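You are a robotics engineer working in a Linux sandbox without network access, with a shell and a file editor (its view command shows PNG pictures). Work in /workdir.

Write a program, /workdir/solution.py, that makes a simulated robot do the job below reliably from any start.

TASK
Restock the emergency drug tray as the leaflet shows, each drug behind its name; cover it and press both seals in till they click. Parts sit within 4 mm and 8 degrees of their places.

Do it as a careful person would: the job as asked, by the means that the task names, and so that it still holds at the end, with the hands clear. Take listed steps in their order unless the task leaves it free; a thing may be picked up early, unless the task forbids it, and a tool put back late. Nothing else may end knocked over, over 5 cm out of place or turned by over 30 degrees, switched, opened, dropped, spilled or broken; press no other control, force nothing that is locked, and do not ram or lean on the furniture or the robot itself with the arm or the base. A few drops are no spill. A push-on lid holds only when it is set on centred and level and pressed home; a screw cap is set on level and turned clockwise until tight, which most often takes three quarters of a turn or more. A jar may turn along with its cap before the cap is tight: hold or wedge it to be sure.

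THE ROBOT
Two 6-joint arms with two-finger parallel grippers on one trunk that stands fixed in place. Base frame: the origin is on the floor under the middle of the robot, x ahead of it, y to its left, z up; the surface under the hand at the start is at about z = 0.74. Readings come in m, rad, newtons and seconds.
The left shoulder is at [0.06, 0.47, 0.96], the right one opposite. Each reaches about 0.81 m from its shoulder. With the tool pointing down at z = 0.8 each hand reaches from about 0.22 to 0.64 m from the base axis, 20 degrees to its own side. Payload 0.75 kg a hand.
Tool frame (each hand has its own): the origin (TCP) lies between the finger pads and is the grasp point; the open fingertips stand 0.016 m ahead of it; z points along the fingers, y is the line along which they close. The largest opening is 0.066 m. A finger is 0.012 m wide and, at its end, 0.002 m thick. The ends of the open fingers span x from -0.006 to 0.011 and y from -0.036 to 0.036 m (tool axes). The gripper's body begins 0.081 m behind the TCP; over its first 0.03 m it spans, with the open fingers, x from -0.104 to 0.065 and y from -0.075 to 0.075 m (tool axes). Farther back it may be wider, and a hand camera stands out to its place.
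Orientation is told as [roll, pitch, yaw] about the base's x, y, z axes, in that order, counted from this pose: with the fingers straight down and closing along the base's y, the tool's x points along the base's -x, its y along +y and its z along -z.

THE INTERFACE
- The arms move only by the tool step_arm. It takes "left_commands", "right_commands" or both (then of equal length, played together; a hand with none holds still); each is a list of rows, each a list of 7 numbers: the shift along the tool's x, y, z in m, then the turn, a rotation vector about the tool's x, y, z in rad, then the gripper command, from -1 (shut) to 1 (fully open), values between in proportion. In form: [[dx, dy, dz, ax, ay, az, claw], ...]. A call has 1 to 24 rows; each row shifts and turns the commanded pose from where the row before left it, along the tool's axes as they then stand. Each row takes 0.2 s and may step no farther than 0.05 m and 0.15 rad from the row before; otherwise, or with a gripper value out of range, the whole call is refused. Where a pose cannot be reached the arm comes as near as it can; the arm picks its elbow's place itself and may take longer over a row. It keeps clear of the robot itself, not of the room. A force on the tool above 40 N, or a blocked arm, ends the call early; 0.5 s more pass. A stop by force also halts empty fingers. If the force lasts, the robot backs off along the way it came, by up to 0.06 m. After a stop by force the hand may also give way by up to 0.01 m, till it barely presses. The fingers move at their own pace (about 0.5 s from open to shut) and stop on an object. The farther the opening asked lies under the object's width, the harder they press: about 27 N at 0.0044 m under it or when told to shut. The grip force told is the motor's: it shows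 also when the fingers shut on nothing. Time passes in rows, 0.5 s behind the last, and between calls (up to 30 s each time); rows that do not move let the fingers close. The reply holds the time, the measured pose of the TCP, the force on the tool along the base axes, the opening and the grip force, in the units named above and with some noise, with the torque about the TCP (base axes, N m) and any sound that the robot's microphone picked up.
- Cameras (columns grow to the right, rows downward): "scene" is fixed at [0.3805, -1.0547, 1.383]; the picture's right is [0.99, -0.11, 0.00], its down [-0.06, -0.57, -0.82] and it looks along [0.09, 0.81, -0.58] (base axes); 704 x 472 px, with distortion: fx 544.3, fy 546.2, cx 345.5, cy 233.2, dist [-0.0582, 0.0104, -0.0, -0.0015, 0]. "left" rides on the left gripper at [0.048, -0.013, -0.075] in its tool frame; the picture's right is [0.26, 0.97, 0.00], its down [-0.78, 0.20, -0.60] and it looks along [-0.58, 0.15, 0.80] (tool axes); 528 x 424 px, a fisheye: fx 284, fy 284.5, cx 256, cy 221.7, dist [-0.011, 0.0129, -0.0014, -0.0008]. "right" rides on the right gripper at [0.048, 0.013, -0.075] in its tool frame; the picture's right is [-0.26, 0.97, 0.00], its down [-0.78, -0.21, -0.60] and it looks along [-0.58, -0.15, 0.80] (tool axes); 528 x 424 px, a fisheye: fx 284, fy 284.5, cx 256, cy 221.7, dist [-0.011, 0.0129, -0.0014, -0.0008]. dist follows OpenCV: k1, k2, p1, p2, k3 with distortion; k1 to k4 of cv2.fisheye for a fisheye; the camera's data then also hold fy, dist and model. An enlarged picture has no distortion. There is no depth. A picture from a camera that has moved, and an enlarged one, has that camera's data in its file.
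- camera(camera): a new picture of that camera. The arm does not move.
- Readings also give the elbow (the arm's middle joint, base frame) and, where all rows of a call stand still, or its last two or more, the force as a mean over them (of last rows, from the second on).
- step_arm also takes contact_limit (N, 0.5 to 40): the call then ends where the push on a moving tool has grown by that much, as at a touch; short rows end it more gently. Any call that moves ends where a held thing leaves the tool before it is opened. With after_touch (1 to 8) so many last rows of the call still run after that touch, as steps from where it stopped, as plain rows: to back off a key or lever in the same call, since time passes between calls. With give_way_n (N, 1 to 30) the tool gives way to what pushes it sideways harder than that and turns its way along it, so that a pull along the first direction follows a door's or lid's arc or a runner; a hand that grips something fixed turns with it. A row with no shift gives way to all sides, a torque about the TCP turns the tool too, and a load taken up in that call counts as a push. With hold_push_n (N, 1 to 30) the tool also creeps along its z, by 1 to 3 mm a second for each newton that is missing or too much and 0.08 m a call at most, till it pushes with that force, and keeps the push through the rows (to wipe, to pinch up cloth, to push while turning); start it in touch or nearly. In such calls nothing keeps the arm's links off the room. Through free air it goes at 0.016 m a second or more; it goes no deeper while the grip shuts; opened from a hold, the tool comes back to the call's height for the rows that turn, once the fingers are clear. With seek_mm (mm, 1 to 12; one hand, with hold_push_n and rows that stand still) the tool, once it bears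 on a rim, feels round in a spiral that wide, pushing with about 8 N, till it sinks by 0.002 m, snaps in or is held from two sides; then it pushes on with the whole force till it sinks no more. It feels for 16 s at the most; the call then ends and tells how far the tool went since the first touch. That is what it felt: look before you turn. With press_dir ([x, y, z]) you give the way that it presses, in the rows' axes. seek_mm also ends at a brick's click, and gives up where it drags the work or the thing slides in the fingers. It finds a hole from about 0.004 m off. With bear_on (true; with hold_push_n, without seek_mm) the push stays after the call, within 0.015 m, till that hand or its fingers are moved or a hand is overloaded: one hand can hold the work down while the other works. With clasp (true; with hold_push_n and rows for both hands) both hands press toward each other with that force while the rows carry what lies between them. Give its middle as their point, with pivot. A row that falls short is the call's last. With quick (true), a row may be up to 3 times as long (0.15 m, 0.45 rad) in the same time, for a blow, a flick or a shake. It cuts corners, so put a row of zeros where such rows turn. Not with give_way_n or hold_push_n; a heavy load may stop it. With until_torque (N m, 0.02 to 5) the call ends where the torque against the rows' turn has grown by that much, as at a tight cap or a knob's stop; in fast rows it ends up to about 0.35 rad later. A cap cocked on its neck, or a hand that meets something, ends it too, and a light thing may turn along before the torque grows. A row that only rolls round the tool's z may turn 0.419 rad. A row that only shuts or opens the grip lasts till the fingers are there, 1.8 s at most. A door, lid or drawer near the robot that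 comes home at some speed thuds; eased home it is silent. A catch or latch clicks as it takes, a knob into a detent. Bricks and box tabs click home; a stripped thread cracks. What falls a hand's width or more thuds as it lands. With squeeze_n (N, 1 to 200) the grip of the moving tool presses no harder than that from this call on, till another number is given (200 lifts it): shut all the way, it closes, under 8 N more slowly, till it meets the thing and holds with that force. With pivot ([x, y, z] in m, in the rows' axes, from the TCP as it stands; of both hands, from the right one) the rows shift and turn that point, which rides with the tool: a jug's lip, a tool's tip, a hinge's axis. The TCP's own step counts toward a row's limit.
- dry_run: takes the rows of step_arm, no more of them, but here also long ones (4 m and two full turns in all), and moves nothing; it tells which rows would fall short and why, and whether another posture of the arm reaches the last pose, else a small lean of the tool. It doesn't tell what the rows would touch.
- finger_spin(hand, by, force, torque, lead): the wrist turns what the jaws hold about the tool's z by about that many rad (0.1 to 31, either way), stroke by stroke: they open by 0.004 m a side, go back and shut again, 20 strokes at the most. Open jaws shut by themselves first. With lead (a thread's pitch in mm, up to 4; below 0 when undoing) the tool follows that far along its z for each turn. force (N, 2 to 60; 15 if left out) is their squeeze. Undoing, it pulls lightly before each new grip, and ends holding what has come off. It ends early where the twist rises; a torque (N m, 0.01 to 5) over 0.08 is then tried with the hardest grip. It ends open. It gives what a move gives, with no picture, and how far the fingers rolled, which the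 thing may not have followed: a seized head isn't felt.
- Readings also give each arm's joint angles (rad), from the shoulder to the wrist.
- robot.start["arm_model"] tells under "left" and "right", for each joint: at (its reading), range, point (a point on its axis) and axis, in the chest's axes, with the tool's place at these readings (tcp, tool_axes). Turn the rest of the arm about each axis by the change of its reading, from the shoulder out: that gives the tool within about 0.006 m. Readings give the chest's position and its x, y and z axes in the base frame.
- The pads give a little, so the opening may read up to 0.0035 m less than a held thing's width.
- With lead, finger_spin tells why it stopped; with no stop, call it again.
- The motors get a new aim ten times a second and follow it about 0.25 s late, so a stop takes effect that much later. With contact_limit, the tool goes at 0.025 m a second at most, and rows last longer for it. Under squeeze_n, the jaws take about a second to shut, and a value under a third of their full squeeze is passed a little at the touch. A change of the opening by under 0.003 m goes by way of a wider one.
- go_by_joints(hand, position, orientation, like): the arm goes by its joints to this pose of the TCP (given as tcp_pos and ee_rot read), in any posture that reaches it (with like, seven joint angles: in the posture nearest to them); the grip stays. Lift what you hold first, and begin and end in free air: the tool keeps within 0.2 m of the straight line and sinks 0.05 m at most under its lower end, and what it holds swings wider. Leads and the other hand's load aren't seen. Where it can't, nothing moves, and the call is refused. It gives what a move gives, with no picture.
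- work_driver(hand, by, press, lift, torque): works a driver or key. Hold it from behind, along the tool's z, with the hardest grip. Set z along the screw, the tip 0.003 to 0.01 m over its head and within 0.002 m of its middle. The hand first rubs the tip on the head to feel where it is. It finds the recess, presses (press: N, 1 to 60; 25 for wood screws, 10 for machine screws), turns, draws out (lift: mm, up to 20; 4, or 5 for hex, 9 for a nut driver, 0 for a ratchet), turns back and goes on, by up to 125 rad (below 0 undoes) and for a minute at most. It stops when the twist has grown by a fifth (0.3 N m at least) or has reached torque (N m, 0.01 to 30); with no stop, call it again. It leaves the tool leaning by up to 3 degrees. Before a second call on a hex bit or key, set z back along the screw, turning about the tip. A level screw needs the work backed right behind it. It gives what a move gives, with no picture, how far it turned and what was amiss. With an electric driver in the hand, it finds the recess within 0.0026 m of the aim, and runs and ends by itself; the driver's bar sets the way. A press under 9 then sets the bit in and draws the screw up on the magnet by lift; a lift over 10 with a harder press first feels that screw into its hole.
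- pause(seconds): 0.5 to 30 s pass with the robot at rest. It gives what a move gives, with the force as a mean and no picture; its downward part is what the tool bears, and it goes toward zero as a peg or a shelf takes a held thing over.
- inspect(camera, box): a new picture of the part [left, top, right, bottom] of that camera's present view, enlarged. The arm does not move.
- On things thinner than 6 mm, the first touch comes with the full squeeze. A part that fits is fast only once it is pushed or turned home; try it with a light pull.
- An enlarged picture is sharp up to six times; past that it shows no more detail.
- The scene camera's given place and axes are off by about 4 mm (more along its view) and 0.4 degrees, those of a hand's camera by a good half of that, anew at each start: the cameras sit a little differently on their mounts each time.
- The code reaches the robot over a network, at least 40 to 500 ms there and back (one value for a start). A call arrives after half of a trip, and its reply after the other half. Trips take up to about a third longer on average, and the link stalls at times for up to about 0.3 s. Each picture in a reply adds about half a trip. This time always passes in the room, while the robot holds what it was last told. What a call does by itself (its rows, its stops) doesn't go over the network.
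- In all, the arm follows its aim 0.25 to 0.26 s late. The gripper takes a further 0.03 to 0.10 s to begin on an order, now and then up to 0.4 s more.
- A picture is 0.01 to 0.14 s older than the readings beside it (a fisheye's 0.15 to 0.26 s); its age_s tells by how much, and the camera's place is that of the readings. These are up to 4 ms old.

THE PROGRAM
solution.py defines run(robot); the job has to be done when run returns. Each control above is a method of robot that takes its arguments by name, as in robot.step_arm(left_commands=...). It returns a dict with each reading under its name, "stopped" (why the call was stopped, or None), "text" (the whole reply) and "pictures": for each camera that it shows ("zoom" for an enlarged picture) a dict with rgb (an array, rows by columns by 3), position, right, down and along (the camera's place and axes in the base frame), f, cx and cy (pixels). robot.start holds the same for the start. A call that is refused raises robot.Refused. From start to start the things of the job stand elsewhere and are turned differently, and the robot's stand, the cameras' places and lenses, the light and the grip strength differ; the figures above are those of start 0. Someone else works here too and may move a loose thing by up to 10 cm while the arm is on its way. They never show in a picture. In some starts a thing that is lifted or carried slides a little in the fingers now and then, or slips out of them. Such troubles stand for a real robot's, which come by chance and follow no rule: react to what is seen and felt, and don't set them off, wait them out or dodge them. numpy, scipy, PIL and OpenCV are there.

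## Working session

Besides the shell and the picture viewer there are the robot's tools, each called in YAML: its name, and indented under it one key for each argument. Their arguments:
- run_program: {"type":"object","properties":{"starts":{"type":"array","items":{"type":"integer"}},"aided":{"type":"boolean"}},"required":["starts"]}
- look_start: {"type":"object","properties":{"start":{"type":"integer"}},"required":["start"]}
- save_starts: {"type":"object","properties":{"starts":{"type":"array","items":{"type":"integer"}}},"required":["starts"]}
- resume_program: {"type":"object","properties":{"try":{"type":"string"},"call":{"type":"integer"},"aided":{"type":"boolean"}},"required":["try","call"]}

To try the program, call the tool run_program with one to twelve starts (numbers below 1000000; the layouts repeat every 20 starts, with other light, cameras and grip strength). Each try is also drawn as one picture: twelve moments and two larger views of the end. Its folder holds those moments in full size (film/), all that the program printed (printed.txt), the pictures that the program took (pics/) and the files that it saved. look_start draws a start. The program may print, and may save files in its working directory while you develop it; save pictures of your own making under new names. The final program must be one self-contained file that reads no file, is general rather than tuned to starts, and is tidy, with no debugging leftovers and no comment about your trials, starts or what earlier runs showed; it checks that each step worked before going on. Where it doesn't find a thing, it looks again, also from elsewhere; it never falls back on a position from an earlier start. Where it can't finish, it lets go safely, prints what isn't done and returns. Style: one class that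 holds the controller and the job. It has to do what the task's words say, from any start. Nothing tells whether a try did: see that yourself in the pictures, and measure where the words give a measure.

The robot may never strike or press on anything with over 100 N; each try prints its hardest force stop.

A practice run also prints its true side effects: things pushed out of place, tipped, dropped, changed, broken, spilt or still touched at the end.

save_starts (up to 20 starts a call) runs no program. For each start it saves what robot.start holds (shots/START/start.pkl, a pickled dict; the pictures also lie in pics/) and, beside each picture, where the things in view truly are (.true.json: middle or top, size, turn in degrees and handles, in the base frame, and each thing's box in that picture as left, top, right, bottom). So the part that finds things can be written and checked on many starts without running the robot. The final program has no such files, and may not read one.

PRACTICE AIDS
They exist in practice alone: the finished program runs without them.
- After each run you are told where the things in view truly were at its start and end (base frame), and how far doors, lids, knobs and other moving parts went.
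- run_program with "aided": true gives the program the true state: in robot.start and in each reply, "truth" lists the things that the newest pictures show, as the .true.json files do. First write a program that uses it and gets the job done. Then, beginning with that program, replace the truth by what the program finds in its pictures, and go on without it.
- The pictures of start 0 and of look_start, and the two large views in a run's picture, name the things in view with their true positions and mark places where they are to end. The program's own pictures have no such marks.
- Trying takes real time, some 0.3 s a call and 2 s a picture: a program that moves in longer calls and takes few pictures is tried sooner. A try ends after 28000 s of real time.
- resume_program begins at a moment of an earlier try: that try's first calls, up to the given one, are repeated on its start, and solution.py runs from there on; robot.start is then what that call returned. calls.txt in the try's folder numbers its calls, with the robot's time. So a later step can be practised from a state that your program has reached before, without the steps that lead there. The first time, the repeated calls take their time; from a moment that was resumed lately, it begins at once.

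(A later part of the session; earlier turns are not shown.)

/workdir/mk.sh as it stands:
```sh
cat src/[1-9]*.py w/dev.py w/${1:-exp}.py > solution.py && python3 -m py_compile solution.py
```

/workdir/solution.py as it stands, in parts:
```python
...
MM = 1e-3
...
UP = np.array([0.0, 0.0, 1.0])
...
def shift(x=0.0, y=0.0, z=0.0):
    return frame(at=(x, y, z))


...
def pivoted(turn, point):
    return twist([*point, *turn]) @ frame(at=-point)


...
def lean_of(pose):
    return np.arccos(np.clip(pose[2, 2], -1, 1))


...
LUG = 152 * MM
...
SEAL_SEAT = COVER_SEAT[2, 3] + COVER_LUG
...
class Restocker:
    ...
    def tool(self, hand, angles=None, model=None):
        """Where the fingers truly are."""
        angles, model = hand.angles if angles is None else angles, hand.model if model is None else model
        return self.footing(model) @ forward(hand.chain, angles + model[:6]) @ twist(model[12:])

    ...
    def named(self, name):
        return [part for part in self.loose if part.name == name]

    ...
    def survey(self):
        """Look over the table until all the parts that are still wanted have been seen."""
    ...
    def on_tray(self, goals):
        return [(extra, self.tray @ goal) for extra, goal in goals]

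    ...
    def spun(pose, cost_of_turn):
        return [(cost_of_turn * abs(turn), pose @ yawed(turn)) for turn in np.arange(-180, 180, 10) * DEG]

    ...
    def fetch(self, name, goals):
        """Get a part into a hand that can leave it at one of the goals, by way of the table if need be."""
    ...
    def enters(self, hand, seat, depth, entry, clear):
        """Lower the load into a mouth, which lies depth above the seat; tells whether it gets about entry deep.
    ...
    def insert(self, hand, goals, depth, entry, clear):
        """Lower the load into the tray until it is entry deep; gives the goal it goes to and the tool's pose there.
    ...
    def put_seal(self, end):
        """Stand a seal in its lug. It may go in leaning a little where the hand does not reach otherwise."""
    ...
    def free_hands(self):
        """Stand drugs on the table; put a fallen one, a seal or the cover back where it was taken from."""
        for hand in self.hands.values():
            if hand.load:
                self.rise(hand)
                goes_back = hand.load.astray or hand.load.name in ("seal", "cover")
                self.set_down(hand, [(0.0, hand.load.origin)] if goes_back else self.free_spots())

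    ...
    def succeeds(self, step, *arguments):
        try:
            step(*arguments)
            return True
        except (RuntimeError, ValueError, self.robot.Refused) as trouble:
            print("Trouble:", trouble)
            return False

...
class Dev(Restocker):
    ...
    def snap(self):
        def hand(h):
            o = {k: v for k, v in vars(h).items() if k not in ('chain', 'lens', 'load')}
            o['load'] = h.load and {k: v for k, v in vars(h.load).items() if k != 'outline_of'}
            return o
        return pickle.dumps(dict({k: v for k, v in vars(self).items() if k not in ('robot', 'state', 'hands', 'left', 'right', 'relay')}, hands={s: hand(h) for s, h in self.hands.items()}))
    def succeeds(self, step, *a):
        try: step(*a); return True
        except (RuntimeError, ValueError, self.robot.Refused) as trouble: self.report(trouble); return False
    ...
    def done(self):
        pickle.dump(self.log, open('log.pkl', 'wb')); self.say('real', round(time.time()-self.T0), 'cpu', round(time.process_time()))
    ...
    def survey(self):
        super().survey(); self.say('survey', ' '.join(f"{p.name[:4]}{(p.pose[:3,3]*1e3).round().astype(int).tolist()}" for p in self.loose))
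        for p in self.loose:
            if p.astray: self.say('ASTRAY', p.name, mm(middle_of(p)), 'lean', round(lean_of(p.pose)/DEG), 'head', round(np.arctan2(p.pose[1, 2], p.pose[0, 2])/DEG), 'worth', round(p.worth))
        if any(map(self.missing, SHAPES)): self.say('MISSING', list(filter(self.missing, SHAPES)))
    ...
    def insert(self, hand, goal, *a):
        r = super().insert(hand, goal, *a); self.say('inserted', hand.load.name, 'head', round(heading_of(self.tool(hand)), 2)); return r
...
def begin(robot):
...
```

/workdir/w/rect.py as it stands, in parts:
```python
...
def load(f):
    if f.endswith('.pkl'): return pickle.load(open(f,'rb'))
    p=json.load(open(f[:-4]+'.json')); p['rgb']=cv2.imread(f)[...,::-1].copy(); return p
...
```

run_program:
  starts: [120,100,80,40,20,114,117,122]

```text
start 120: the program ran to its end; ended at 67 s after 44 calls; force stops 0; side effects: none; picture: runs/054_start120/film.png
truly, at the start (base frame, m): emergency drug tray middle [0.503, -0.254, 0.757], turned -98.0 degrees; adrenaline vial middle [0.383, -0.026, 0.772], turned -115.0 degrees; adrenaline vial middle [0.328, 0.028, 0.772], turned -78.0 degrees; adrenaline vial middle [0.438, 0.082, 0.772], turned -91.0 degrees; atropine vial middle [0.383, 0.136, 0.772], turned -104.0 degrees; atropine vial middle [0.438, -0.026, 0.772], turned -67.0 degrees; atropine vial middle [0.328, 0.136, 0.772], turned -80.0 degrees; naloxone vial middle [0.383, 0.082, 0.772], turned -93.0 degrees; naloxone vial middle [0.438, 0.028, 0.772], turned -106.0 degrees; amiodarone vial middle [0.328, -0.026, 0.772], turned -69.0 degrees; amiodarone vial middle [0.438, 0.136, 0.772], turned -82.0 degrees; lidocaine vial middle [0.328, 0.082, 0.772], turned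 -95.0 degrees; lidocaine vial middle [0.383, 0.028, 0.772], turned -108.0 degrees; glucose vial middle [0.503, 0.127, 0.782], turned -98.0 degrees; calcium carton middle [0.573, 0.125, 0.779], turned -85.0 degrees; glucose vial middle [0.503, 0.052, 0.782], turned -78.0 degrees
truly, at the end (base frame, m): emergency drug tray middle [0.503, -0.254, 0.757], turned -98.0 degrees; adrenaline vial middle [0.383, -0.026, 0.772], turned -115.0 degrees; adrenaline vial middle [0.328, 0.028, 0.772], turned -78.0 degrees; adrenaline vial middle [0.438, 0.082, 0.772], turned -91.0 degrees; atropine vial middle [0.383, 0.136, 0.772], turned -104.0 degrees; atropine vial middle [0.438, -0.026, 0.772], turned -67.0 degrees; atropine vial middle [0.328, 0.136, 0.772], turned -80.0 degrees; naloxone vial middle [0.383, 0.082, 0.772], turned -93.0 degrees; naloxone vial middle [0.438, 0.028, 0.772], turned -106.0 degrees; amiodarone vial middle [0.328, -0.026, 0.772], turned -69.0 degrees; amiodarone vial middle [0.438, 0.136, 0.772], turned -82.0 degrees; lidocaine vial middle [0.328, 0.082, 0.772], turned -95.0 degrees; lidocaine vial middle [0.383, 0.028, 0.772], turned -108.0 degrees; glucose vial middle [0.503, 0.127, 0.782], turned -98.0 degrees; calcium carton middle [0.573, 0.125, 0.779], turned -85.0 degrees; glucose vial middle [0.503, 0.052, 0.782], turned -78.0 degrees
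Traceback (most recent call last):
  File "solution.py", line 1847, in run
    d.survey()
    ~~~~~~~~^^
  File "solution.py", line 1771, in survey
    super().survey(); self.say('survey', ' '.join(f"{p.name[:4]}{(p.pose[:3,3]*1e3).round().astype(int).tolist()}" for p in self.loose))
    ~~~~~~~~~~~~~~^^
  File "solution.py", line 1149, in survey
    self.view_from(self.hands[side], np.array([x, y, BOARD + 40 * MM]), heading, tilt, 0.27)
    ~~~~~~~~~~~~~~^^^^^^^^^^^^^^^^^^^^^^^^^^^^^^^^^^^^^^^^^^^^^^^^^^^^^^^^^^^^^^^^^^^^^^^^^^
  File "solution.py", line 987, in view_from
    self.travel(hand, frame(at=target - carry(pose, sight)) @ pose)
    ~~~~~~~~~~~^^^^^^^^^^^^^^^^^^^^^^^^^^^^^^^^^^^^^^^^^^^^^^^^^^^^
  File "solution.py", line 932, in travel
    self.park(other)
    ~~~~~~~~~^^^^^^^
  File "solution.py", line 958, in park
    self.go(hand, PARKED[hand.side])
    ~~~~~~~^^^^^^^^^^^^^^^^^^^^^^^^^
  File "solution.py", line 858, in go
    self.play(hand, rows + self.still(hand, wait))
    ~~~~~~~~~^^^^^^^^^^^^^^^^^^^^^^^^^^^^^^^^^^^^^
  File "solution.py", line 831, in play
    reply = self.take(self.robot.step_arm(**{hand.side + "_commands": rows[begin:begin + 24]}, **limits))
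  File "solution.py", line 1733, in take
    self.log[-1]['snap'] = self.snap()
                           ~~~~~~~~~^^
  File "solution.py", line 1742, in snap
    return pickle.dumps(dict({k: v for k, v in vars(self).items() if k not in ('robot', 'state', 'hands', 'left', 'right', 'relay')}, hands={s: hand(h) for s, h in self.hands.items()}))
           ~~~~~~~~~~~~^^^^^^^^^^^^^^^^^^^^^^^^^^^^^^^^^^^^^^^^^^^^^^^^^^^^^^^^^^^^^^^^^^^^^^^^^^^^^^^^^^^^^^^^^^^^^^^^^^^^^^^^^^^^^^^^^^^^^^^^^^^^^^^^^^^^^^^^^^^^^^^^^^^^^^^^^^^^^^^^^^
AttributeError: Can't get local object 'run.<locals>.spy'

start 100: the program ran to its end; ended at 68 s after 45 calls; force stops 0; side effects: none; picture: runs/054_start100/film.png
truly, at the start (base frame, m): emergency drug tray middle [0.503, -0.254, 0.757], turned -98.0 degrees; adrenaline vial middle [0.383, -0.026, 0.772], turned -115.0 degrees; adrenaline vial middle [0.328, 0.028, 0.772], turned -78.0 degrees; adrenaline vial middle [0.438, 0.082, 0.772], turned -91.0 degrees; atropine vial middle [0.383, 0.136, 0.772], turned -104.0 degrees; atropine vial middle [0.438, -0.026, 0.772], turned -67.0 degrees; atropine vial middle [0.328, 0.136, 0.772], turned -80.0 degrees; naloxone vial middle [0.383, 0.082, 0.772], turned -93.0 degrees; naloxone vial middle [0.438, 0.028, 0.772], turned -106.0 degrees; amiodarone vial middle [0.328, -0.026, 0.772], turned -69.0 degrees; amiodarone vial middle [0.438, 0.136, 0.772], turned -82.0 degrees; lidocaine vial middle [0.328, 0.082, 0.772], turned -95.0 degrees; lidocaine vial middle [0.383, 0.028, 0.772], turned -108.0 degrees; glucose vial middle [0.503, 0.127, 0.782], turned -98.0 degrees; calcium carton middle [0.573, 0.125, 0.779], turned -85.0 degrees; glucose vial middle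 [0.503, 0.052, 0.782], turned -78.0 degrees
truly, at the end (base frame, m): emergency drug tray middle [0.503, -0.254, 0.757], turned -98.0 degrees; adrenaline vial middle [0.383, -0.026, 0.772], turned -115.0 degrees; adrenaline vial middle [0.328, 0.028, 0.772], turned -78.0 degrees; adrenaline vial middle [0.438, 0.082, 0.772], turned -91.0 degrees; atropine vial middle [0.383, 0.136, 0.772], turned -104.0 degrees; atropine vial middle [0.438, -0.026, 0.772], turned -67.0 degrees; atropine vial middle [0.328, 0.136, 0.772], turned -80.0 degrees; naloxone vial middle [0.383, 0.082, 0.772], turned -93.0 degrees; naloxone vial middle [0.438, 0.028, 0.772], turned -106.0 degrees; amiodarone vial middle [0.328, -0.026, 0.772], turned -69.0 degrees; amiodarone vial middle [0.438, 0.136, 0.772], turned -82.0 degrees; lidocaine vial middle [0.328, 0.082, 0.772], turned -95.0 degrees; lidocaine vial middle [0.383, 0.028, 0.772], turned -108.0 degrees; glucose vial middle [0.503, 0.127, 0.782], turned -98.0 degrees; calcium carton middle [0.573, 0.125, 0.779], turned -85.0 degrees; glucose vial middle [0.503, 0.052, 0.782], turned -78.0 degrees
Traceback (most recent call last):
  File "solution.py", line 1847, in run
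    d.survey()
    ~~~~~~~~^^
  File "solution.py", line 1771, in survey
    super().survey(); self.say('survey', ' '.join(f"{p.name[:4]}{(p.pose[:3,3]*1e3).round().astype(int).tolist()}" for p in self.loose))
    ~~~~~~~~~~~~~~^^
  File "solution.py", line 1149, in survey
    self.view_from(self.hands[side], np.array([x, y, BOARD + 40 * MM]), heading, tilt, 0.27)
    ~~~~~~~~~~~~~~^^^^^^^^^^^^^^^^^^^^^^^^^^^^^^^^^^^^^^^^^^^^^^^^^^^^^^^^^^^^^^^^^^^^^^^^^^
  File "solution.py", line 987, in view_from
    self.travel(hand, frame(at=target - carry(pose, sight)) @ pose)
    ~~~~~~~~~~~^^^^^^^^^^^^^^^^^^^^^^^^^^^^^^^^^^^^^^^^^^^^^^^^^^^^
  File "solution.py", line 932, in travel
    self.park(other)
    ~~~~~~~~~^^^^^^^
  File "solution.py", line 958, in park
    self.go(hand, PARKED[hand.side])
    ~~~~~~~^^^^^^^^^^^^^^^^^^^^^^^^^
  File "solution.py", line 858, in go
    self.play(hand, rows + self.still(hand, wait))
    ~~~~~~~~~^^^^^^^^^^^^^^^^^^^^^^^^^^^^^^^^^^^^^
  File "solution.py", line 831, in play
    reply = self.take(self.robot.step_arm(**{hand.side + "_commands": rows[begin:begin + 24]}, **limits))
  File "solution.py", line 1733, in take
    self.log[-1]['snap'] = self.snap()
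                           ~~~~~~~~~^^
  File "solution.py", line 1742, in snap
    return pickle.dumps(dict({k: v for k, v in vars(self).items() if k not in ('robot', 'state', 'hands', 'left', 'right', 'relay')}, hands={s: hand(h) for s, h in self.hands.items()}))
           ~~~~~~~~~~~~^^^^^^^^^^^^^^^^^^^^^^^^^^^^^^^^^^^^^^^^^^^^^^^^^^^^^^^^^^^^^^^^^^^^^^^^^^^^^^^^^^^^^^^^^^^^^^^^^^^^^^^^^^^^^^^^^^^^^^^^^^^^^^^^^^^^^^^^^^^^^^^^^^^^^^^^^^^^^^^^^^
AttributeError: Can't get local object 'run.<locals>.spy'

start 80: the program ran to its end; ended at 67 s after 45 calls; force stops 0; side effects: none; picture: runs/054_start80/film.png
truly, at the start (base frame, m): emergency drug tray middle [0.504, -0.254, 0.757], turned -98.0 degrees; adrenaline vial middle [0.383, -0.026, 0.772], turned -115.0 degrees; adrenaline vial middle [0.328, 0.028, 0.772], turned -78.0 degrees; adrenaline vial middle [0.438, 0.082, 0.772], turned -91.0 degrees; atropine vial middle [0.383, 0.136, 0.772], turned -104.0 degrees; atropine vial middle [0.438, -0.026, 0.772], turned -67.0 degrees; atropine vial middle [0.328, 0.136, 0.772], turned -80.0 degrees; naloxone vial middle [0.383, 0.082, 0.772], turned -93.0 degrees; naloxone vial middle [0.438, 0.028, 0.772], turned -106.0 degrees; amiodarone vial middle [0.328, -0.026, 0.772], turned -69.0 degrees; amiodarone vial middle [0.438, 0.136, 0.772], turned -82.0 degrees; lidocaine vial middle [0.328, 0.082, 0.772], turned -95.0 degrees; lidocaine vial middle [0.383, 0.028, 0.772], turned -108.0 degrees; glucose vial middle [0.503, 0.127, 0.782], turned -98.0 degrees; calcium carton middle [0.573, 0.125, 0.779], turned -85.0 degrees; glucose vial middle [0.503, 0.052, 0.782], turned -78.0 degrees
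truly, at the end (base frame, m): emergency drug tray middle [0.504, -0.254, 0.757], turned -98.0 degrees; adrenaline vial middle [0.383, -0.026, 0.772], turned -115.0 degrees; adrenaline vial middle [0.328, 0.028, 0.772], turned -78.0 degrees; adrenaline vial middle [0.438, 0.082, 0.772], turned -91.0 degrees; atropine vial middle [0.383, 0.136, 0.772], turned -104.0 degrees; atropine vial middle [0.438, -0.026, 0.772], turned -67.0 degrees; atropine vial middle [0.328, 0.136, 0.772], turned -80.0 degrees; naloxone vial middle [0.383, 0.082, 0.772], turned -93.0 degrees; naloxone vial middle [0.438, 0.028, 0.772], turned -106.0 degrees; amiodarone vial middle [0.328, -0.026, 0.772], turned -69.0 degrees; amiodarone vial middle [0.438, 0.136, 0.772], turned -82.0 degrees; lidocaine vial middle [0.328, 0.082, 0.772], turned -95.0 degrees; lidocaine vial middle [0.383, 0.028, 0.772], turned -108.0 degrees; glucose vial middle [0.503, 0.127, 0.782], turned -98.0 degrees; calcium carton middle [0.573, 0.125, 0.779], turned -85.0 degrees; glucose vial middle [0.503, 0.052, 0.782], turned -78.0 degrees
Traceback (most recent call last):
  File "solution.py", line 1847, in run
    d.survey()
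    ~~~~~~~~^^
  File "solution.py", line 1771, in survey
    super().survey(); self.say('survey', ' '.join(f"{p.name[:4]}{(p.pose[:3,3]*1e3).round().astype(int).tolist()}" for p in self.loose))
    ~~~~~~~~~~~~~~^^
  File "solution.py", line 1149, in survey
    self.view_from(self.hands[side], np.array([x, y, BOARD + 40 * MM]), heading, tilt, 0.27)
    ~~~~~~~~~~~~~~^^^^^^^^^^^^^^^^^^^^^^^^^^^^^^^^^^^^^^^^^^^^^^^^^^^^^^^^^^^^^^^^^^^^^^^^^^
  File "solution.py", line 987, in view_from
    self.travel(hand, frame(at=target - carry(pose, sight)) @ pose)
    ~~~~~~~~~~~^^^^^^^^^^^^^^^^^^^^^^^^^^^^^^^^^^^^^^^^^^^^^^^^^^^^
  File "solution.py", line 932, in travel
    self.park(other)
    ~~~~~~~~~^^^^^^^
  File "solution.py", line 958, in park
    self.go(hand, PARKED[hand.side])
    ~~~~~~~^^^^^^^^^^^^^^^^^^^^^^^^^
  File "solution.py", line 858, in go
    self.play(hand, rows + self.still(hand, wait))
    ~~~~~~~~~^^^^^^^^^^^^^^^^^^^^^^^^^^^^^^^^^^^^^
  File "solution.py", line 831, in play
    reply = self.take(self.robot.step_arm(**{hand.side + "_commands": rows[begin:begin + 24]}, **limits))
  File "solution.py", line 1733, in take
    self.log[-1]['snap'] = self.snap()
                           ~~~~~~~~~^^
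  File "solution.py", line 1742, in snap
    return pickle.dumps(dict({k: v for k, v in vars(self).items() if k not in ('robot', 'state', 'hands', 'left', 'right', 'relay')}, hands={s: hand(h) for s, h in self.hands.items()}))
           ~~~~~~~~~~~~^^^^^^^^^^^^^^^^^^^^^^^^^^^^^^^^^^^^^^^^^^^^^^^^^^^^^^^^^^^^^^^^^^^^^^^^^^^^^^^^^^^^^^^^^^^^^^^^^^^^^^^^^^^^^^^^^^^^^^^^^^^^^^^^^^^^^^^^^^^^^^^^^^^^^^^^^^^^^^^^^^
AttributeError: Can't get local object 'run.<locals>.spy'

start 40: the program ran to its end; ended at 80 s after 44 calls; force stops 0; side effects: none; picture: runs/054_start40/film.png
truly, at the start (base frame, m): emergency drug tray middle [0.503, -0.254, 0.757], turned -98.0 degrees; adrenaline vial middle [0.383, -0.026, 0.772], turned -115.0 degrees; adrenaline vial middle [0.328, 0.028, 0.772], turned -78.0 degrees; adrenaline vial middle [0.438, 0.082, 0.772], turned -91.0 degrees; atropine vial middle [0.383, 0.136, 0.772], turned -104.0 degrees; atropine vial middle [0.438, -0.026, 0.772], turned -67.0 degrees; atropine vial middle [0.328, 0.136, 0.772], turned -80.0 degrees; naloxone vial middle [0.383, 0.082, 0.772], turned -93.0 degrees; naloxone vial middle [0.438, 0.028, 0.772], turned -106.0 degrees; amiodarone vial middle [0.328, -0.026, 0.772], turned -69.0 degrees; amiodarone vial middle [0.438, 0.136, 0.772], turned -82.0 degrees; lidocaine vial middle [0.328, 0.082, 0.772], turned -95.0 degrees; lidocaine vial middle [0.383, 0.028, 0.772], turned -108.0 degrees; glucose vial middle [0.503, 0.127, 0.782], turned -98.0 degrees; calcium carton middle [0.573, 0.125, 0.779], turned -85.0 degrees; glucose vial middle [0.503, 0.052, 0.782], turned -78.0 degrees
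truly, at the end (base frame, m): emergency drug tray middle [0.503, -0.254, 0.757], turned -98.0 degrees; adrenaline vial middle [0.383, -0.026, 0.772], turned -115.0 degrees; adrenaline vial middle [0.328, 0.028, 0.772], turned -78.0 degrees; adrenaline vial middle [0.438, 0.082, 0.772], turned -91.0 degrees; atropine vial middle [0.383, 0.136, 0.772], turned -104.0 degrees; atropine vial middle [0.438, -0.026, 0.772], turned -67.0 degrees; atropine vial middle [0.328, 0.136, 0.772], turned -80.0 degrees; naloxone vial middle [0.383, 0.082, 0.772], turned -93.0 degrees; naloxone vial middle [0.438, 0.028, 0.772], turned -106.0 degrees; amiodarone vial middle [0.328, -0.026, 0.772], turned -69.0 degrees; amiodarone vial middle [0.438, 0.136, 0.772], turned -82.0 degrees; lidocaine vial middle [0.328, 0.082, 0.772], turned -95.0 degrees; lidocaine vial middle [0.383, 0.028, 0.772], turned -108.0 degrees; glucose vial middle [0.503, 0.127, 0.782], turned -98.0 degrees; calcium carton middle [0.573, 0.125, 0.779], turned -85.0 degrees; glucose vial middle [0.503, 0.052, 0.782], turned -78.0 degrees
Traceback (most recent call last):
  File "solution.py", line 1847, in run
    d.survey()
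    ~~~~~~~~^^
  File "solution.py", line 1771, in survey
    super().survey(); self.say('survey', ' '.join(f"{p.name[:4]}{(p.pose[:3,3]*1e3).round().astype(int).tolist()}" for p in self.loose))
    ~~~~~~~~~~~~~~^^
  File "solution.py", line 1149, in survey
    self.view_from(self.hands[side], np.array([x, y, BOARD + 40 * MM]), heading, tilt, 0.27)
    ~~~~~~~~~~~~~~^^^^^^^^^^^^^^^^^^^^^^^^^^^^^^^^^^^^^^^^^^^^^^^^^^^^^^^^^^^^^^^^^^^^^^^^^^
  File "solution.py", line 987, in view_from
    self.travel(hand, frame(at=target - carry(pose, sight)) @ pose)
    ~~~~~~~~~~~^^^^^^^^^^^^^^^^^^^^^^^^^^^^^^^^^^^^^^^^^^^^^^^^^^^^
  File "solution.py", line 932, in travel
    self.park(other)
    ~~~~~~~~~^^^^^^^
  File "solution.py", line 958, in park
    self.go(hand, PARKED[hand.side])
    ~~~~~~~^^^^^^^^^^^^^^^^^^^^^^^^^
  File "solution.py", line 858, in go
    self.play(hand, rows + self.still(hand, wait))
    ~~~~~~~~~^^^^^^^^^^^^^^^^^^^^^^^^^^^^^^^^^^^^^
  File "solution.py", line 831, in play
    reply = self.take(self.robot.step_arm(**{hand.side + "_commands": rows[begin:begin + 24]}, **limits))
  File "solution.py", line 1733, in take
    self.log[-1]['snap'] = self.snap()
                           ~~~~~~~~~^^
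  File "solution.py", line 1742, in snap
    return pickle.dumps(dict({k: v for k, v in vars(self).items() if k not in ('robot', 'state', 'hands', 'left', 'right', 'relay')}, hands={s: hand(h) for s, h in self.hands.items()}))
           ~~~~~~~~~~~~^^^^^^^^^^^^^^^^^^^^^^^^^^^^^^^^^^^^^^^^^^^^^^^^^^^^^^^^^^^^^^^^^^^^^^^^^^^^^^^^^^^^^^^^^^^^^^^^^^^^^^^^^^^^^^^^^^^^^^^^^^^^^^^^^^^^^^^^^^^^^^^^^^^^^^^^^^^^^^^^^^
AttributeError: Can't get local object 'run.<locals>.spy'

start 20: the program ran to its end; ended at 72 s after 47 calls; force stops 0; side effects: none; picture: runs/054_start20/film.png
truly, at the start (base frame, m): emergency drug tray middle [0.503, -0.254, 0.757], turned -98.0 degrees; adrenaline vial middle [0.383, -0.026, 0.772], turned -115.0 degrees; adrenaline vial middle [0.328, 0.028, 0.772], turned -78.0 degrees; adrenaline vial middle [0.438, 0.082, 0.772], turned -91.0 degrees; atropine vial middle [0.383, 0.136, 0.772], turned -104.0 degrees; atropine vial middle [0.438, -0.026, 0.772], turned -67.0 degrees; atropine vial middle [0.328, 0.136, 0.772], turned -80.0 degrees; naloxone vial middle [0.383, 0.082, 0.772], turned -93.0 degrees; naloxone vial middle [0.438, 0.028, 0.772], turned -106.0 degrees; amiodarone vial middle [0.328, -0.026, 0.772], turned -69.0 degrees; amiodarone vial middle [0.438, 0.136, 0.772], turned -82.0 degrees; lidocaine vial middle [0.328, 0.082, 0.772], turned -95.0 degrees; lidocaine vial middle [0.383, 0.028, 0.772], turned -108.0 degrees; glucose vial middle [0.503, 0.127, 0.782], turned -98.0 degrees; calcium carton middle [0.573, 0.125, 0.779], turned -85.0 degrees; glucose vial middle [0.503, 0.052, 0.782], turned -78.0 degrees
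truly, at the end (base frame, m): emergency drug tray middle [0.503, -0.254, 0.757], turned -98.0 degrees; adrenaline vial middle [0.383, -0.026, 0.772], turned -115.0 degrees; adrenaline vial middle [0.328, 0.028, 0.772], turned -78.0 degrees; adrenaline vial middle [0.438, 0.082, 0.772], turned -91.0 degrees; atropine vial middle [0.383, 0.136, 0.772], turned -104.0 degrees; atropine vial middle [0.438, -0.026, 0.772], turned -67.0 degrees; atropine vial middle [0.328, 0.136, 0.772], turned -80.0 degrees; naloxone vial middle [0.383, 0.082, 0.772], turned -93.0 degrees; naloxone vial middle [0.438, 0.028, 0.772], turned -106.0 degrees; amiodarone vial middle [0.328, -0.026, 0.772], turned -69.0 degrees; amiodarone vial middle [0.438, 0.136, 0.772], turned -82.0 degrees; lidocaine vial middle [0.328, 0.082, 0.772], turned -95.0 degrees; lidocaine vial middle [0.383, 0.028, 0.772], turned -108.0 degrees; glucose vial middle [0.503, 0.127, 0.782], turned -98.0 degrees; calcium carton middle [0.573, 0.125, 0.779], turned -85.0 degrees; glucose vial middle [0.503, 0.052, 0.782], turned -78.0 degrees
Traceback (most recent call last):
  File "solution.py", line 1847, in run
    d.survey()
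    ~~~~~~~~^^
  File "solution.py", line 1771, in survey
    super().survey(); self.say('survey', ' '.join(f"{p.name[:4]}{(p.pose[:3,3]*1e3).round().astype(int).tolist()}" for p in self.loose))
    ~~~~~~~~~~~~~~^^
  File "solution.py", line 1149, in survey
    self.view_from(self.hands[side], np.array([x, y, BOARD + 40 * MM]), heading, tilt, 0.27)
    ~~~~~~~~~~~~~~^^^^^^^^^^^^^^^^^^^^^^^^^^^^^^^^^^^^^^^^^^^^^^^^^^^^^^^^^^^^^^^^^^^^^^^^^^
  File "solution.py", line 987, in view_from
    self.travel(hand, frame(at=target - carry(pose, sight)) @ pose)
    ~~~~~~~~~~~^^^^^^^^^^^^^^^^^^^^^^^^^^^^^^^^^^^^^^^^^^^^^^^^^^^^
  File "solution.py", line 932, in travel
    self.park(other)
    ~~~~~~~~~^^^^^^^
  File "solution.py", line 958, in park
    self.go(hand, PARKED[hand.side])
    ~~~~~~~^^^^^^^^^^^^^^^^^^^^^^^^^
  File "solution.py", line 858, in go
    self.play(hand, rows + self.still(hand, wait))
    ~~~~~~~~~^^^^^^^^^^^^^^^^^^^^^^^^^^^^^^^^^^^^^
  File "solution.py", line 831, in play
    reply = self.take(self.robot.step_arm(**{hand.side + "_commands": rows[begin:begin + 24]}, **limits))
  File "solution.py", line 1733, in take
    self.log[-1]['snap'] = self.snap()
                           ~~~~~~~~~^^
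  File "solution.py", line 1742, in snap
    return pickle.dumps(dict({k: v for k, v in vars(self).items() if k not in ('robot', 'state', 'hands', 'left', 'right', 'relay')}, hands={s: hand(h) for s, h in self.hands.items()}))
           ~~~~~~~~~~~~^^^^^^^^^^^^^^^^^^^^^^^^^^^^^^^^^^^^^^^^^^^^^^^^^^^^^^^^^^^^^^^^^^^^^^^^^^^^^^^^^^^^^^^^^^^^^^^^^^^^^^^^^^^^^^^^^^^^^^^^^^^^^^^^^^^^^^^^^^^^^^^^^^^^^^^^^^^^^^^^^^
AttributeError: Can't get local object 'run.<locals>.spy'

start 114: the program ran to its end; ended at 68 s after 45 calls; force stops 0; side effects: none; picture: runs/054_start114/film.png
truly, at the start (base frame, m): emergency drug tray middle [0.503, -0.275, 0.757], turned -90.0 degrees; adrenaline vial middle [0.383, -0.026, 0.772], turned -115.0 degrees; adrenaline vial middle [0.328, 0.028, 0.772], turned -78.0 degrees; adrenaline vial middle [0.438, 0.082, 0.772], turned -91.0 degrees; atropine vial middle [0.383, 0.136, 0.772], turned -104.0 degrees; atropine vial middle [0.438, -0.026, 0.772], turned -67.0 degrees; atropine vial middle [0.328, 0.136, 0.772], turned -80.0 degrees; naloxone vial middle [0.383, 0.082, 0.772], turned -93.0 degrees; naloxone vial middle [0.438, 0.028, 0.772], turned -106.0 degrees; amiodarone vial middle [0.328, -0.026, 0.772], turned -69.0 degrees; amiodarone vial middle [0.438, 0.136, 0.772], turned -82.0 degrees; lidocaine vial middle [0.328, 0.082, 0.772], turned -95.0 degrees; lidocaine vial middle [0.383, 0.028, 0.772], turned -108.0 degrees; glucose vial middle [0.503, 0.127, 0.782], turned -98.0 degrees; calcium carton middle [0.573, 0.125, 0.779], turned -85.0 degrees; glucose vial middle [0.503, 0.052, 0.782], turned -78.0 degrees
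truly, at the end (base frame, m): emergency drug tray middle [0.503, -0.275, 0.757], turned -90.0 degrees; adrenaline vial middle [0.383, -0.026, 0.772], turned -115.0 degrees; adrenaline vial middle [0.328, 0.028, 0.772], turned -78.0 degrees; adrenaline vial middle [0.438, 0.082, 0.772], turned -91.0 degrees; atropine vial middle [0.383, 0.136, 0.772], turned -104.0 degrees; atropine vial middle [0.438, -0.026, 0.772], turned -67.0 degrees; atropine vial middle [0.328, 0.136, 0.772], turned -80.0 degrees; naloxone vial middle [0.383, 0.082, 0.772], turned -93.0 degrees; naloxone vial middle [0.438, 0.028, 0.772], turned -106.0 degrees; amiodarone vial middle [0.328, -0.026, 0.772], turned -69.0 degrees; amiodarone vial middle [0.438, 0.136, 0.772], turned -82.0 degrees; lidocaine vial middle [0.328, 0.082, 0.772], turned -95.0 degrees; lidocaine vial middle [0.383, 0.028, 0.772], turned -108.0 degrees; glucose vial middle [0.503, 0.127, 0.782], turned -98.0 degrees; calcium carton middle [0.573, 0.125, 0.779], turned -85.0 degrees; glucose vial middle [0.503, 0.052, 0.782], turned -78.0 degrees
Traceback (most recent call last):
  File "solution.py", line 1847, in run
    d.survey()
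    ~~~~~~~~^^
  File "solution.py", line 1771, in survey
    super().survey(); self.say('survey', ' '.join(f"{p.name[:4]}{(p.pose[:3,3]*1e3).round().astype(int).tolist()}" for p in self.loose))
    ~~~~~~~~~~~~~~^^
  File "solution.py", line 1149, in survey
    self.view_from(self.hands[side], np.array([x, y, BOARD + 40 * MM]), heading, tilt, 0.27)
    ~~~~~~~~~~~~~~^^^^^^^^^^^^^^^^^^^^^^^^^^^^^^^^^^^^^^^^^^^^^^^^^^^^^^^^^^^^^^^^^^^^^^^^^^
  File "solution.py", line 987, in view_from
    self.travel(hand, frame(at=target - carry(pose, sight)) @ pose)
    ~~~~~~~~~~~^^^^^^^^^^^^^^^^^^^^^^^^^^^^^^^^^^^^^^^^^^^^^^^^^^^^
  File "solution.py", line 932, in travel
    self.park(other)
    ~~~~~~~~~^^^^^^^
  File "solution.py", line 958, in park
    self.go(hand, PARKED[hand.side])
    ~~~~~~~^^^^^^^^^^^^^^^^^^^^^^^^^
  File "solution.py", line 858, in go
    self.play(hand, rows + self.still(hand, wait))
    ~~~~~~~~~^^^^^^^^^^^^^^^^^^^^^^^^^^^^^^^^^^^^^
  File "solution.py", line 831, in play
    reply = self.take(self.robot.step_arm(**{hand.side + "_commands": rows[begin:begin + 24]}, **limits))
  File "solution.py", line 1733, in take
    self.log[-1]['snap'] = self.snap()
                           ~~~~~~~~~^^
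  File "solution.py", line 1742, in snap
    return pickle.dumps(dict({k: v for k, v in vars(self).items() if k not in ('robot', 'state', 'hands', 'left', 'right', 'relay')}, hands={s: hand(h) for s, h in self.hands.items()}))
           ~~~~~~~~~~~~^^^^^^^^^^^^^^^^^^^^^^^^^^^^^^^^^^^^^^^^^^^^^^^^^^^^^^^^^^^^^^^^^^^^^^^^^^^^^^^^^^^^^^^^^^^^^^^^^^^^^^^^^^^^^^^^^^^^^^^^^^^^^^^^^^^^^^^^^^^^^^^^^^^^^^^^^^^^^^^^^^
AttributeError: Can't get local object 'run.<locals>.spy'

start 117: the program ran to its end; ended at 77 s after 45 calls; force stops 0; side effects: none; picture: runs/054_start117/film.png
truly, at the start (base frame, m): emergency drug tray middle [0.502, -0.243, 0.757], turned -95.0 degrees; adrenaline vial middle [0.383, -0.026, 0.772], turned -115.0 degrees; adrenaline vial middle [0.328, 0.028, 0.772], turned -78.0 degrees; adrenaline vial middle [0.438, 0.082, 0.772], turned -91.0 degrees; atropine vial middle [0.383, 0.136, 0.772], turned -104.0 degrees; atropine vial middle [0.438, -0.026, 0.772], turned -67.0 degrees; atropine vial middle [0.328, 0.136, 0.772], turned -80.0 degrees; naloxone vial middle [0.383, 0.082, 0.772], turned -93.0 degrees; naloxone vial middle [0.438, 0.028, 0.772], turned -106.0 degrees; amiodarone vial middle [0.328, -0.026, 0.772], turned -69.0 degrees; amiodarone vial middle [0.438, 0.136, 0.772], turned -82.0 degrees; lidocaine vial middle [0.328, 0.082, 0.772], turned -95.0 degrees; lidocaine vial middle [0.383, 0.028, 0.772], turned -108.0 degrees; glucose vial middle [0.503, 0.127, 0.782], turned -98.0 degrees; calcium carton middle [0.573, 0.125, 0.779], turned -85.0 degrees; glucose vial middle [0.503, 0.052, 0.782], turned -78.0 degrees
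truly, at the end (base frame, m): emergency drug tray middle [0.502, -0.243, 0.757], turned -95.0 degrees; adrenaline vial middle [0.383, -0.026, 0.772], turned -115.0 degrees; adrenaline vial middle [0.328, 0.028, 0.772], turned -78.0 degrees; adrenaline vial middle [0.438, 0.082, 0.772], turned -91.0 degrees; atropine vial middle [0.383, 0.136, 0.772], turned -104.0 degrees; atropine vial middle [0.438, -0.026, 0.772], turned -67.0 degrees; atropine vial middle [0.328, 0.136, 0.772], turned -80.0 degrees; naloxone vial middle [0.383, 0.082, 0.772], turned -93.0 degrees; naloxone vial middle [0.438, 0.028, 0.772], turned -106.0 degrees; amiodarone vial middle [0.328, -0.026, 0.772], turned -69.0 degrees; amiodarone vial middle [0.438, 0.136, 0.772], turned -82.0 degrees; lidocaine vial middle [0.328, 0.082, 0.772], turned -95.0 degrees; lidocaine vial middle [0.383, 0.028, 0.772], turned -108.0 degrees; glucose vial middle [0.503, 0.127, 0.782], turned -98.0 degrees; calcium carton middle [0.573, 0.125, 0.779], turned -85.0 degrees; glucose vial middle [0.503, 0.052, 0.782], turned -78.0 degrees
Traceback (most recent call last):
  File "solution.py", line 1847, in run
    d.survey()
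    ~~~~~~~~^^
  File "solution.py", line 1771, in survey
    super().survey(); self.say('survey', ' '.join(f"{p.name[:4]}{(p.pose[:3,3]*1e3).round().astype(int).tolist()}" for p in self.loose))
    ~~~~~~~~~~~~~~^^
  File "solution.py", line 1149, in survey
    self.view_from(self.hands[side], np.array([x, y, BOARD + 40 * MM]), heading, tilt, 0.27)
    ~~~~~~~~~~~~~~^^^^^^^^^^^^^^^^^^^^^^^^^^^^^^^^^^^^^^^^^^^^^^^^^^^^^^^^^^^^^^^^^^^^^^^^^^
  File "solution.py", line 987, in view_from
    self.travel(hand, frame(at=target - carry(pose, sight)) @ pose)
    ~~~~~~~~~~~^^^^^^^^^^^^^^^^^^^^^^^^^^^^^^^^^^^^^^^^^^^^^^^^^^^^
  File "solution.py", line 932, in travel
    self.park(other)
    ~~~~~~~~~^^^^^^^
  File "solution.py", line 958, in park
    self.go(hand, PARKED[hand.side])
    ~~~~~~~^^^^^^^^^^^^^^^^^^^^^^^^^
  File "solution.py", line 858, in go
    self.play(hand, rows + self.still(hand, wait))
    ~~~~~~~~~^^^^^^^^^^^^^^^^^^^^^^^^^^^^^^^^^^^^^
  File "solution.py", line 831, in play
    reply = self.take(self.robot.step_arm(**{hand.side + "_commands": rows[begin:begin + 24]}, **limits))
  File "solution.py", line 1733, in take
    self.log[-1]['snap'] = self.snap()
                           ~~~~~~~~~^^
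  File "solution.py", line 1742, in snap
    return pickle.dumps(dict({k: v for k, v in vars(self).items() if k not in ('robot', 'state', 'hands', 'left', 'right', 'relay')}, hands={s: hand(h) for s, h in self.hands.items()}))
           ~~~~~~~~~~~~^^^^^^^^^^^^^^^^^^^^^^^^^^^^^^^^^^^^^^^^^^^^^^^^^^^^^^^^^^^^^^^^^^^^^^^^^^^^^^^^^^^^^^^^^^^^^^^^^^^^^^^^^^^^^^^^^^^^^^^^^^^^^^^^^^^^^^^^^^^^^^^^^^^^^^^^^^^^^^^^^^
AttributeError: Can't get local object 'run.<locals>.spy'

start 122: the program ran to its end; ended at 69 s after 43 calls; force stops 0; side effects: none; picture: runs/054_start122/film.png
truly, at the start (base frame, m): emergency drug tray middle [0.499, -0.261, 0.757], turned -90.0 degrees; adrenaline vial middle [0.383, -0.026, 0.772], turned -115.0 degrees; adrenaline vial middle [0.328, 0.028, 0.772], turned -78.0 degrees; adrenaline vial middle [0.438, 0.082, 0.772], turned -91.0 degrees; atropine vial middle [0.383, 0.136, 0.772], turned -104.0 degrees; atropine vial middle [0.438, -0.026, 0.772], turned -67.0 degrees; atropine vial middle [0.328, 0.136, 0.772], turned -80.0 degrees; naloxone vial middle [0.383, 0.082, 0.772], turned -93.0 degrees; naloxone vial middle [0.438, 0.028, 0.772], turned -106.0 degrees; amiodarone vial middle [0.328, -0.026, 0.772], turned -69.0 degrees; amiodarone vial middle [0.438, 0.136, 0.772], turned -82.0 degrees; lidocaine vial middle [0.328, 0.082, 0.772], turned -95.0 degrees; lidocaine vial middle [0.383, 0.028, 0.772], turned -108.0 degrees; glucose vial middle [0.503, 0.127, 0.782], turned -98.0 degrees; calcium carton middle [0.573, 0.125, 0.779], turned -85.0 degrees; glucose vial middle [0.503, 0.052, 0.782], turned -78.0 degrees
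truly, at the end (base frame, m): emergency drug tray middle [0.499, -0.261, 0.757], turned -90.0 degrees; adrenaline vial middle [0.383, -0.026, 0.772], turned -115.0 degrees; adrenaline vial middle [0.328, 0.028, 0.772], turned -78.0 degrees; adrenaline vial middle [0.438, 0.082, 0.772], turned -91.0 degrees; atropine vial middle [0.383, 0.136, 0.772], turned -104.0 degrees; atropine vial middle [0.438, -0.026, 0.772], turned -67.0 degrees; atropine vial middle [0.328, 0.136, 0.772], turned -80.0 degrees; naloxone vial middle [0.383, 0.082, 0.772], turned -93.0 degrees; naloxone vial middle [0.438, 0.028, 0.772], turned -106.0 degrees; amiodarone vial middle [0.328, -0.026, 0.772], turned -69.0 degrees; amiodarone vial middle [0.438, 0.136, 0.772], turned -82.0 degrees; lidocaine vial middle [0.328, 0.082, 0.772], turned -95.0 degrees; lidocaine vial middle [0.383, 0.028, 0.772], turned -108.0 degrees; glucose vial middle [0.503, 0.127, 0.782], turned -98.0 degrees; calcium carton middle [0.573, 0.125, 0.779], turned -85.0 degrees; glucose vial middle [0.503, 0.052, 0.782], turned -78.0 degrees
Traceback (most recent call last):
  File "solution.py", line 1847, in run
    d.survey()
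    ~~~~~~~~^^
  File "solution.py", line 1771, in survey
    super().survey(); self.say('survey', ' '.join(f"{p.name[:4]}{(p.pose[:3,3]*1e3).round().astype(int).tolist()}" for p in self.loose))
    ~~~~~~~~~~~~~~^^
  File "solution.py", line 1149, in survey
    self.view_from(self.hands[side], np.array([x, y, BOARD + 40 * MM]), heading, tilt, 0.27)
    ~~~~~~~~~~~~~~^^^^^^^^^^^^^^^^^^^^^^^^^^^^^^^^^^^^^^^^^^^^^^^^^^^^^^^^^^^^^^^^^^^^^^^^^^
  File "solution.py", line 987, in view_from
    self.travel(hand, frame(at=target - carry(pose, sight)) @ pose)
    ~~~~~~~~~~~^^^^^^^^^^^^^^^^^^^^^^^^^^^^^^^^^^^^^^^^^^^^^^^^^^^^
  File "solution.py", line 932, in travel
    self.park(other)
    ~~~~~~~~~^^^^^^^
  File "solution.py", line 958, in park
    self.go(hand, PARKED[hand.side])
    ~~~~~~~^^^^^^^^^^^^^^^^^^^^^^^^^
  File "solution.py", line 858, in go
    self.play(hand, rows + self.still(hand, wait))
    ~~~~~~~~~^^^^^^^^^^^^^^^^^^^^^^^^^^^^^^^^^^^^^
  File "solution.py", line 831, in play
    reply = self.take(self.robot.step_arm(**{hand.side + "_commands": rows[begin:begin + 24]}, **limits))
  File "solution.py", line 1733, in take
    self.log[-1]['snap'] = self.snap()
                           ~~~~~~~~~^^
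  File "solution.py", line 1742, in snap
    return pickle.dumps(dict({k: v for k, v in vars(self).items() if k not in ('robot', 'state', 'hands', 'left', 'right', 'relay')}, hands={s: hand(h) for s, h in self.hands.items()}))
           ~~~~~~~~~~~~^^^^^^^^^^^^^^^^^^^^^^^^^^^^^^^^^^^^^^^^^^^^^^^^^^^^^^^^^^^^^^^^^^^^^^^^^^^^^^^^^^^^^^^^^^^^^^^^^^^^^^^^^^^^^^^^^^^^^^^^^^^^^^^^^^^^^^^^^^^^^^^^^^^^^^^^^^^^^^^^^^
AttributeError: Can't get local object 'run.<locals>.spy'
```

```bash
cd /workdir; cat > w/lug.py <<'E'
CALLS = []; STATE = dict(k=0)
def spy(self, hand, seat, depth, entry, clear):
    r = Restocker.enters(self, hand, seat, depth, entry, clear)
    if hand.load.name == 'seal': CALLS.append(('Y' if r else 'n') + f"{(depth - (self.tool(hand) - seat)[2, 3])*1e3:.0f}")
    return r
def bench(d, end):
    plan = [None, (0.06, -0.06), None, (0.12, -0.12), None]
    while STATE['k'] < len(plan):
        k = STATE['k']; STATE['k'] += 1
        upright = d.spun(shift(-LUG, 0, SEAL_SEAT + 8 * MM), 0)
        hand = d.fetch('seal', d.on_tray(upright))
        goals = [(12 * abs(lean), goal @ pivoted(lean * hand.hold[1, :3], hand.load.foot * UP)) for _, goal in upright for lean in plan[k] or (0, -0.06, 0.06, -0.12, 0.12)]
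        for rep in range(2):
            got = []
            d.succeeds(lambda: got.append(d.insert(hand, goals, 12 * MM, 10 * MM, 2.5 * MM)))
            if got: CALLS.append(f"l{lean_of(got[0][0]):.2f}")
            CALLS.append('|')
        CALLS.append('back'); d.free_hands()
        print(k, hand.side, *CALLS); CALLS.clear()
        d.survey()
        if len(d.named('seal')) < 2 or any(p.astray for p in d.loose): print('seal astray'); STATE['k'] = 9
    Restocker.put_seal(d, end); print('real', end, *CALLS); CALLS.clear()
Dev.enters = spy; Dev.put_seal = bench
def run(robot):
    d = begin(robot)
    try: d.run()
    except Exception as e: print('EXC', repr(e)); traceback.print_exc(file=d.out)
    finally: d.done()
E
sh mk.sh lug; python3 - <<'E'
import pickle,os,sys
os.makedirs('/tmp/chk',exist_ok=True); os.chdir('/tmp/chk'); sys.path.insert(0,'/workdir')
import solution as S
class Rb:
    start=pickle.load(open('/workdir/shots/120/start.pkl','rb')); Refused=KeyError
d=S.begin(Rb()); print(len(d.snap()))
E
```

```text
2189
```

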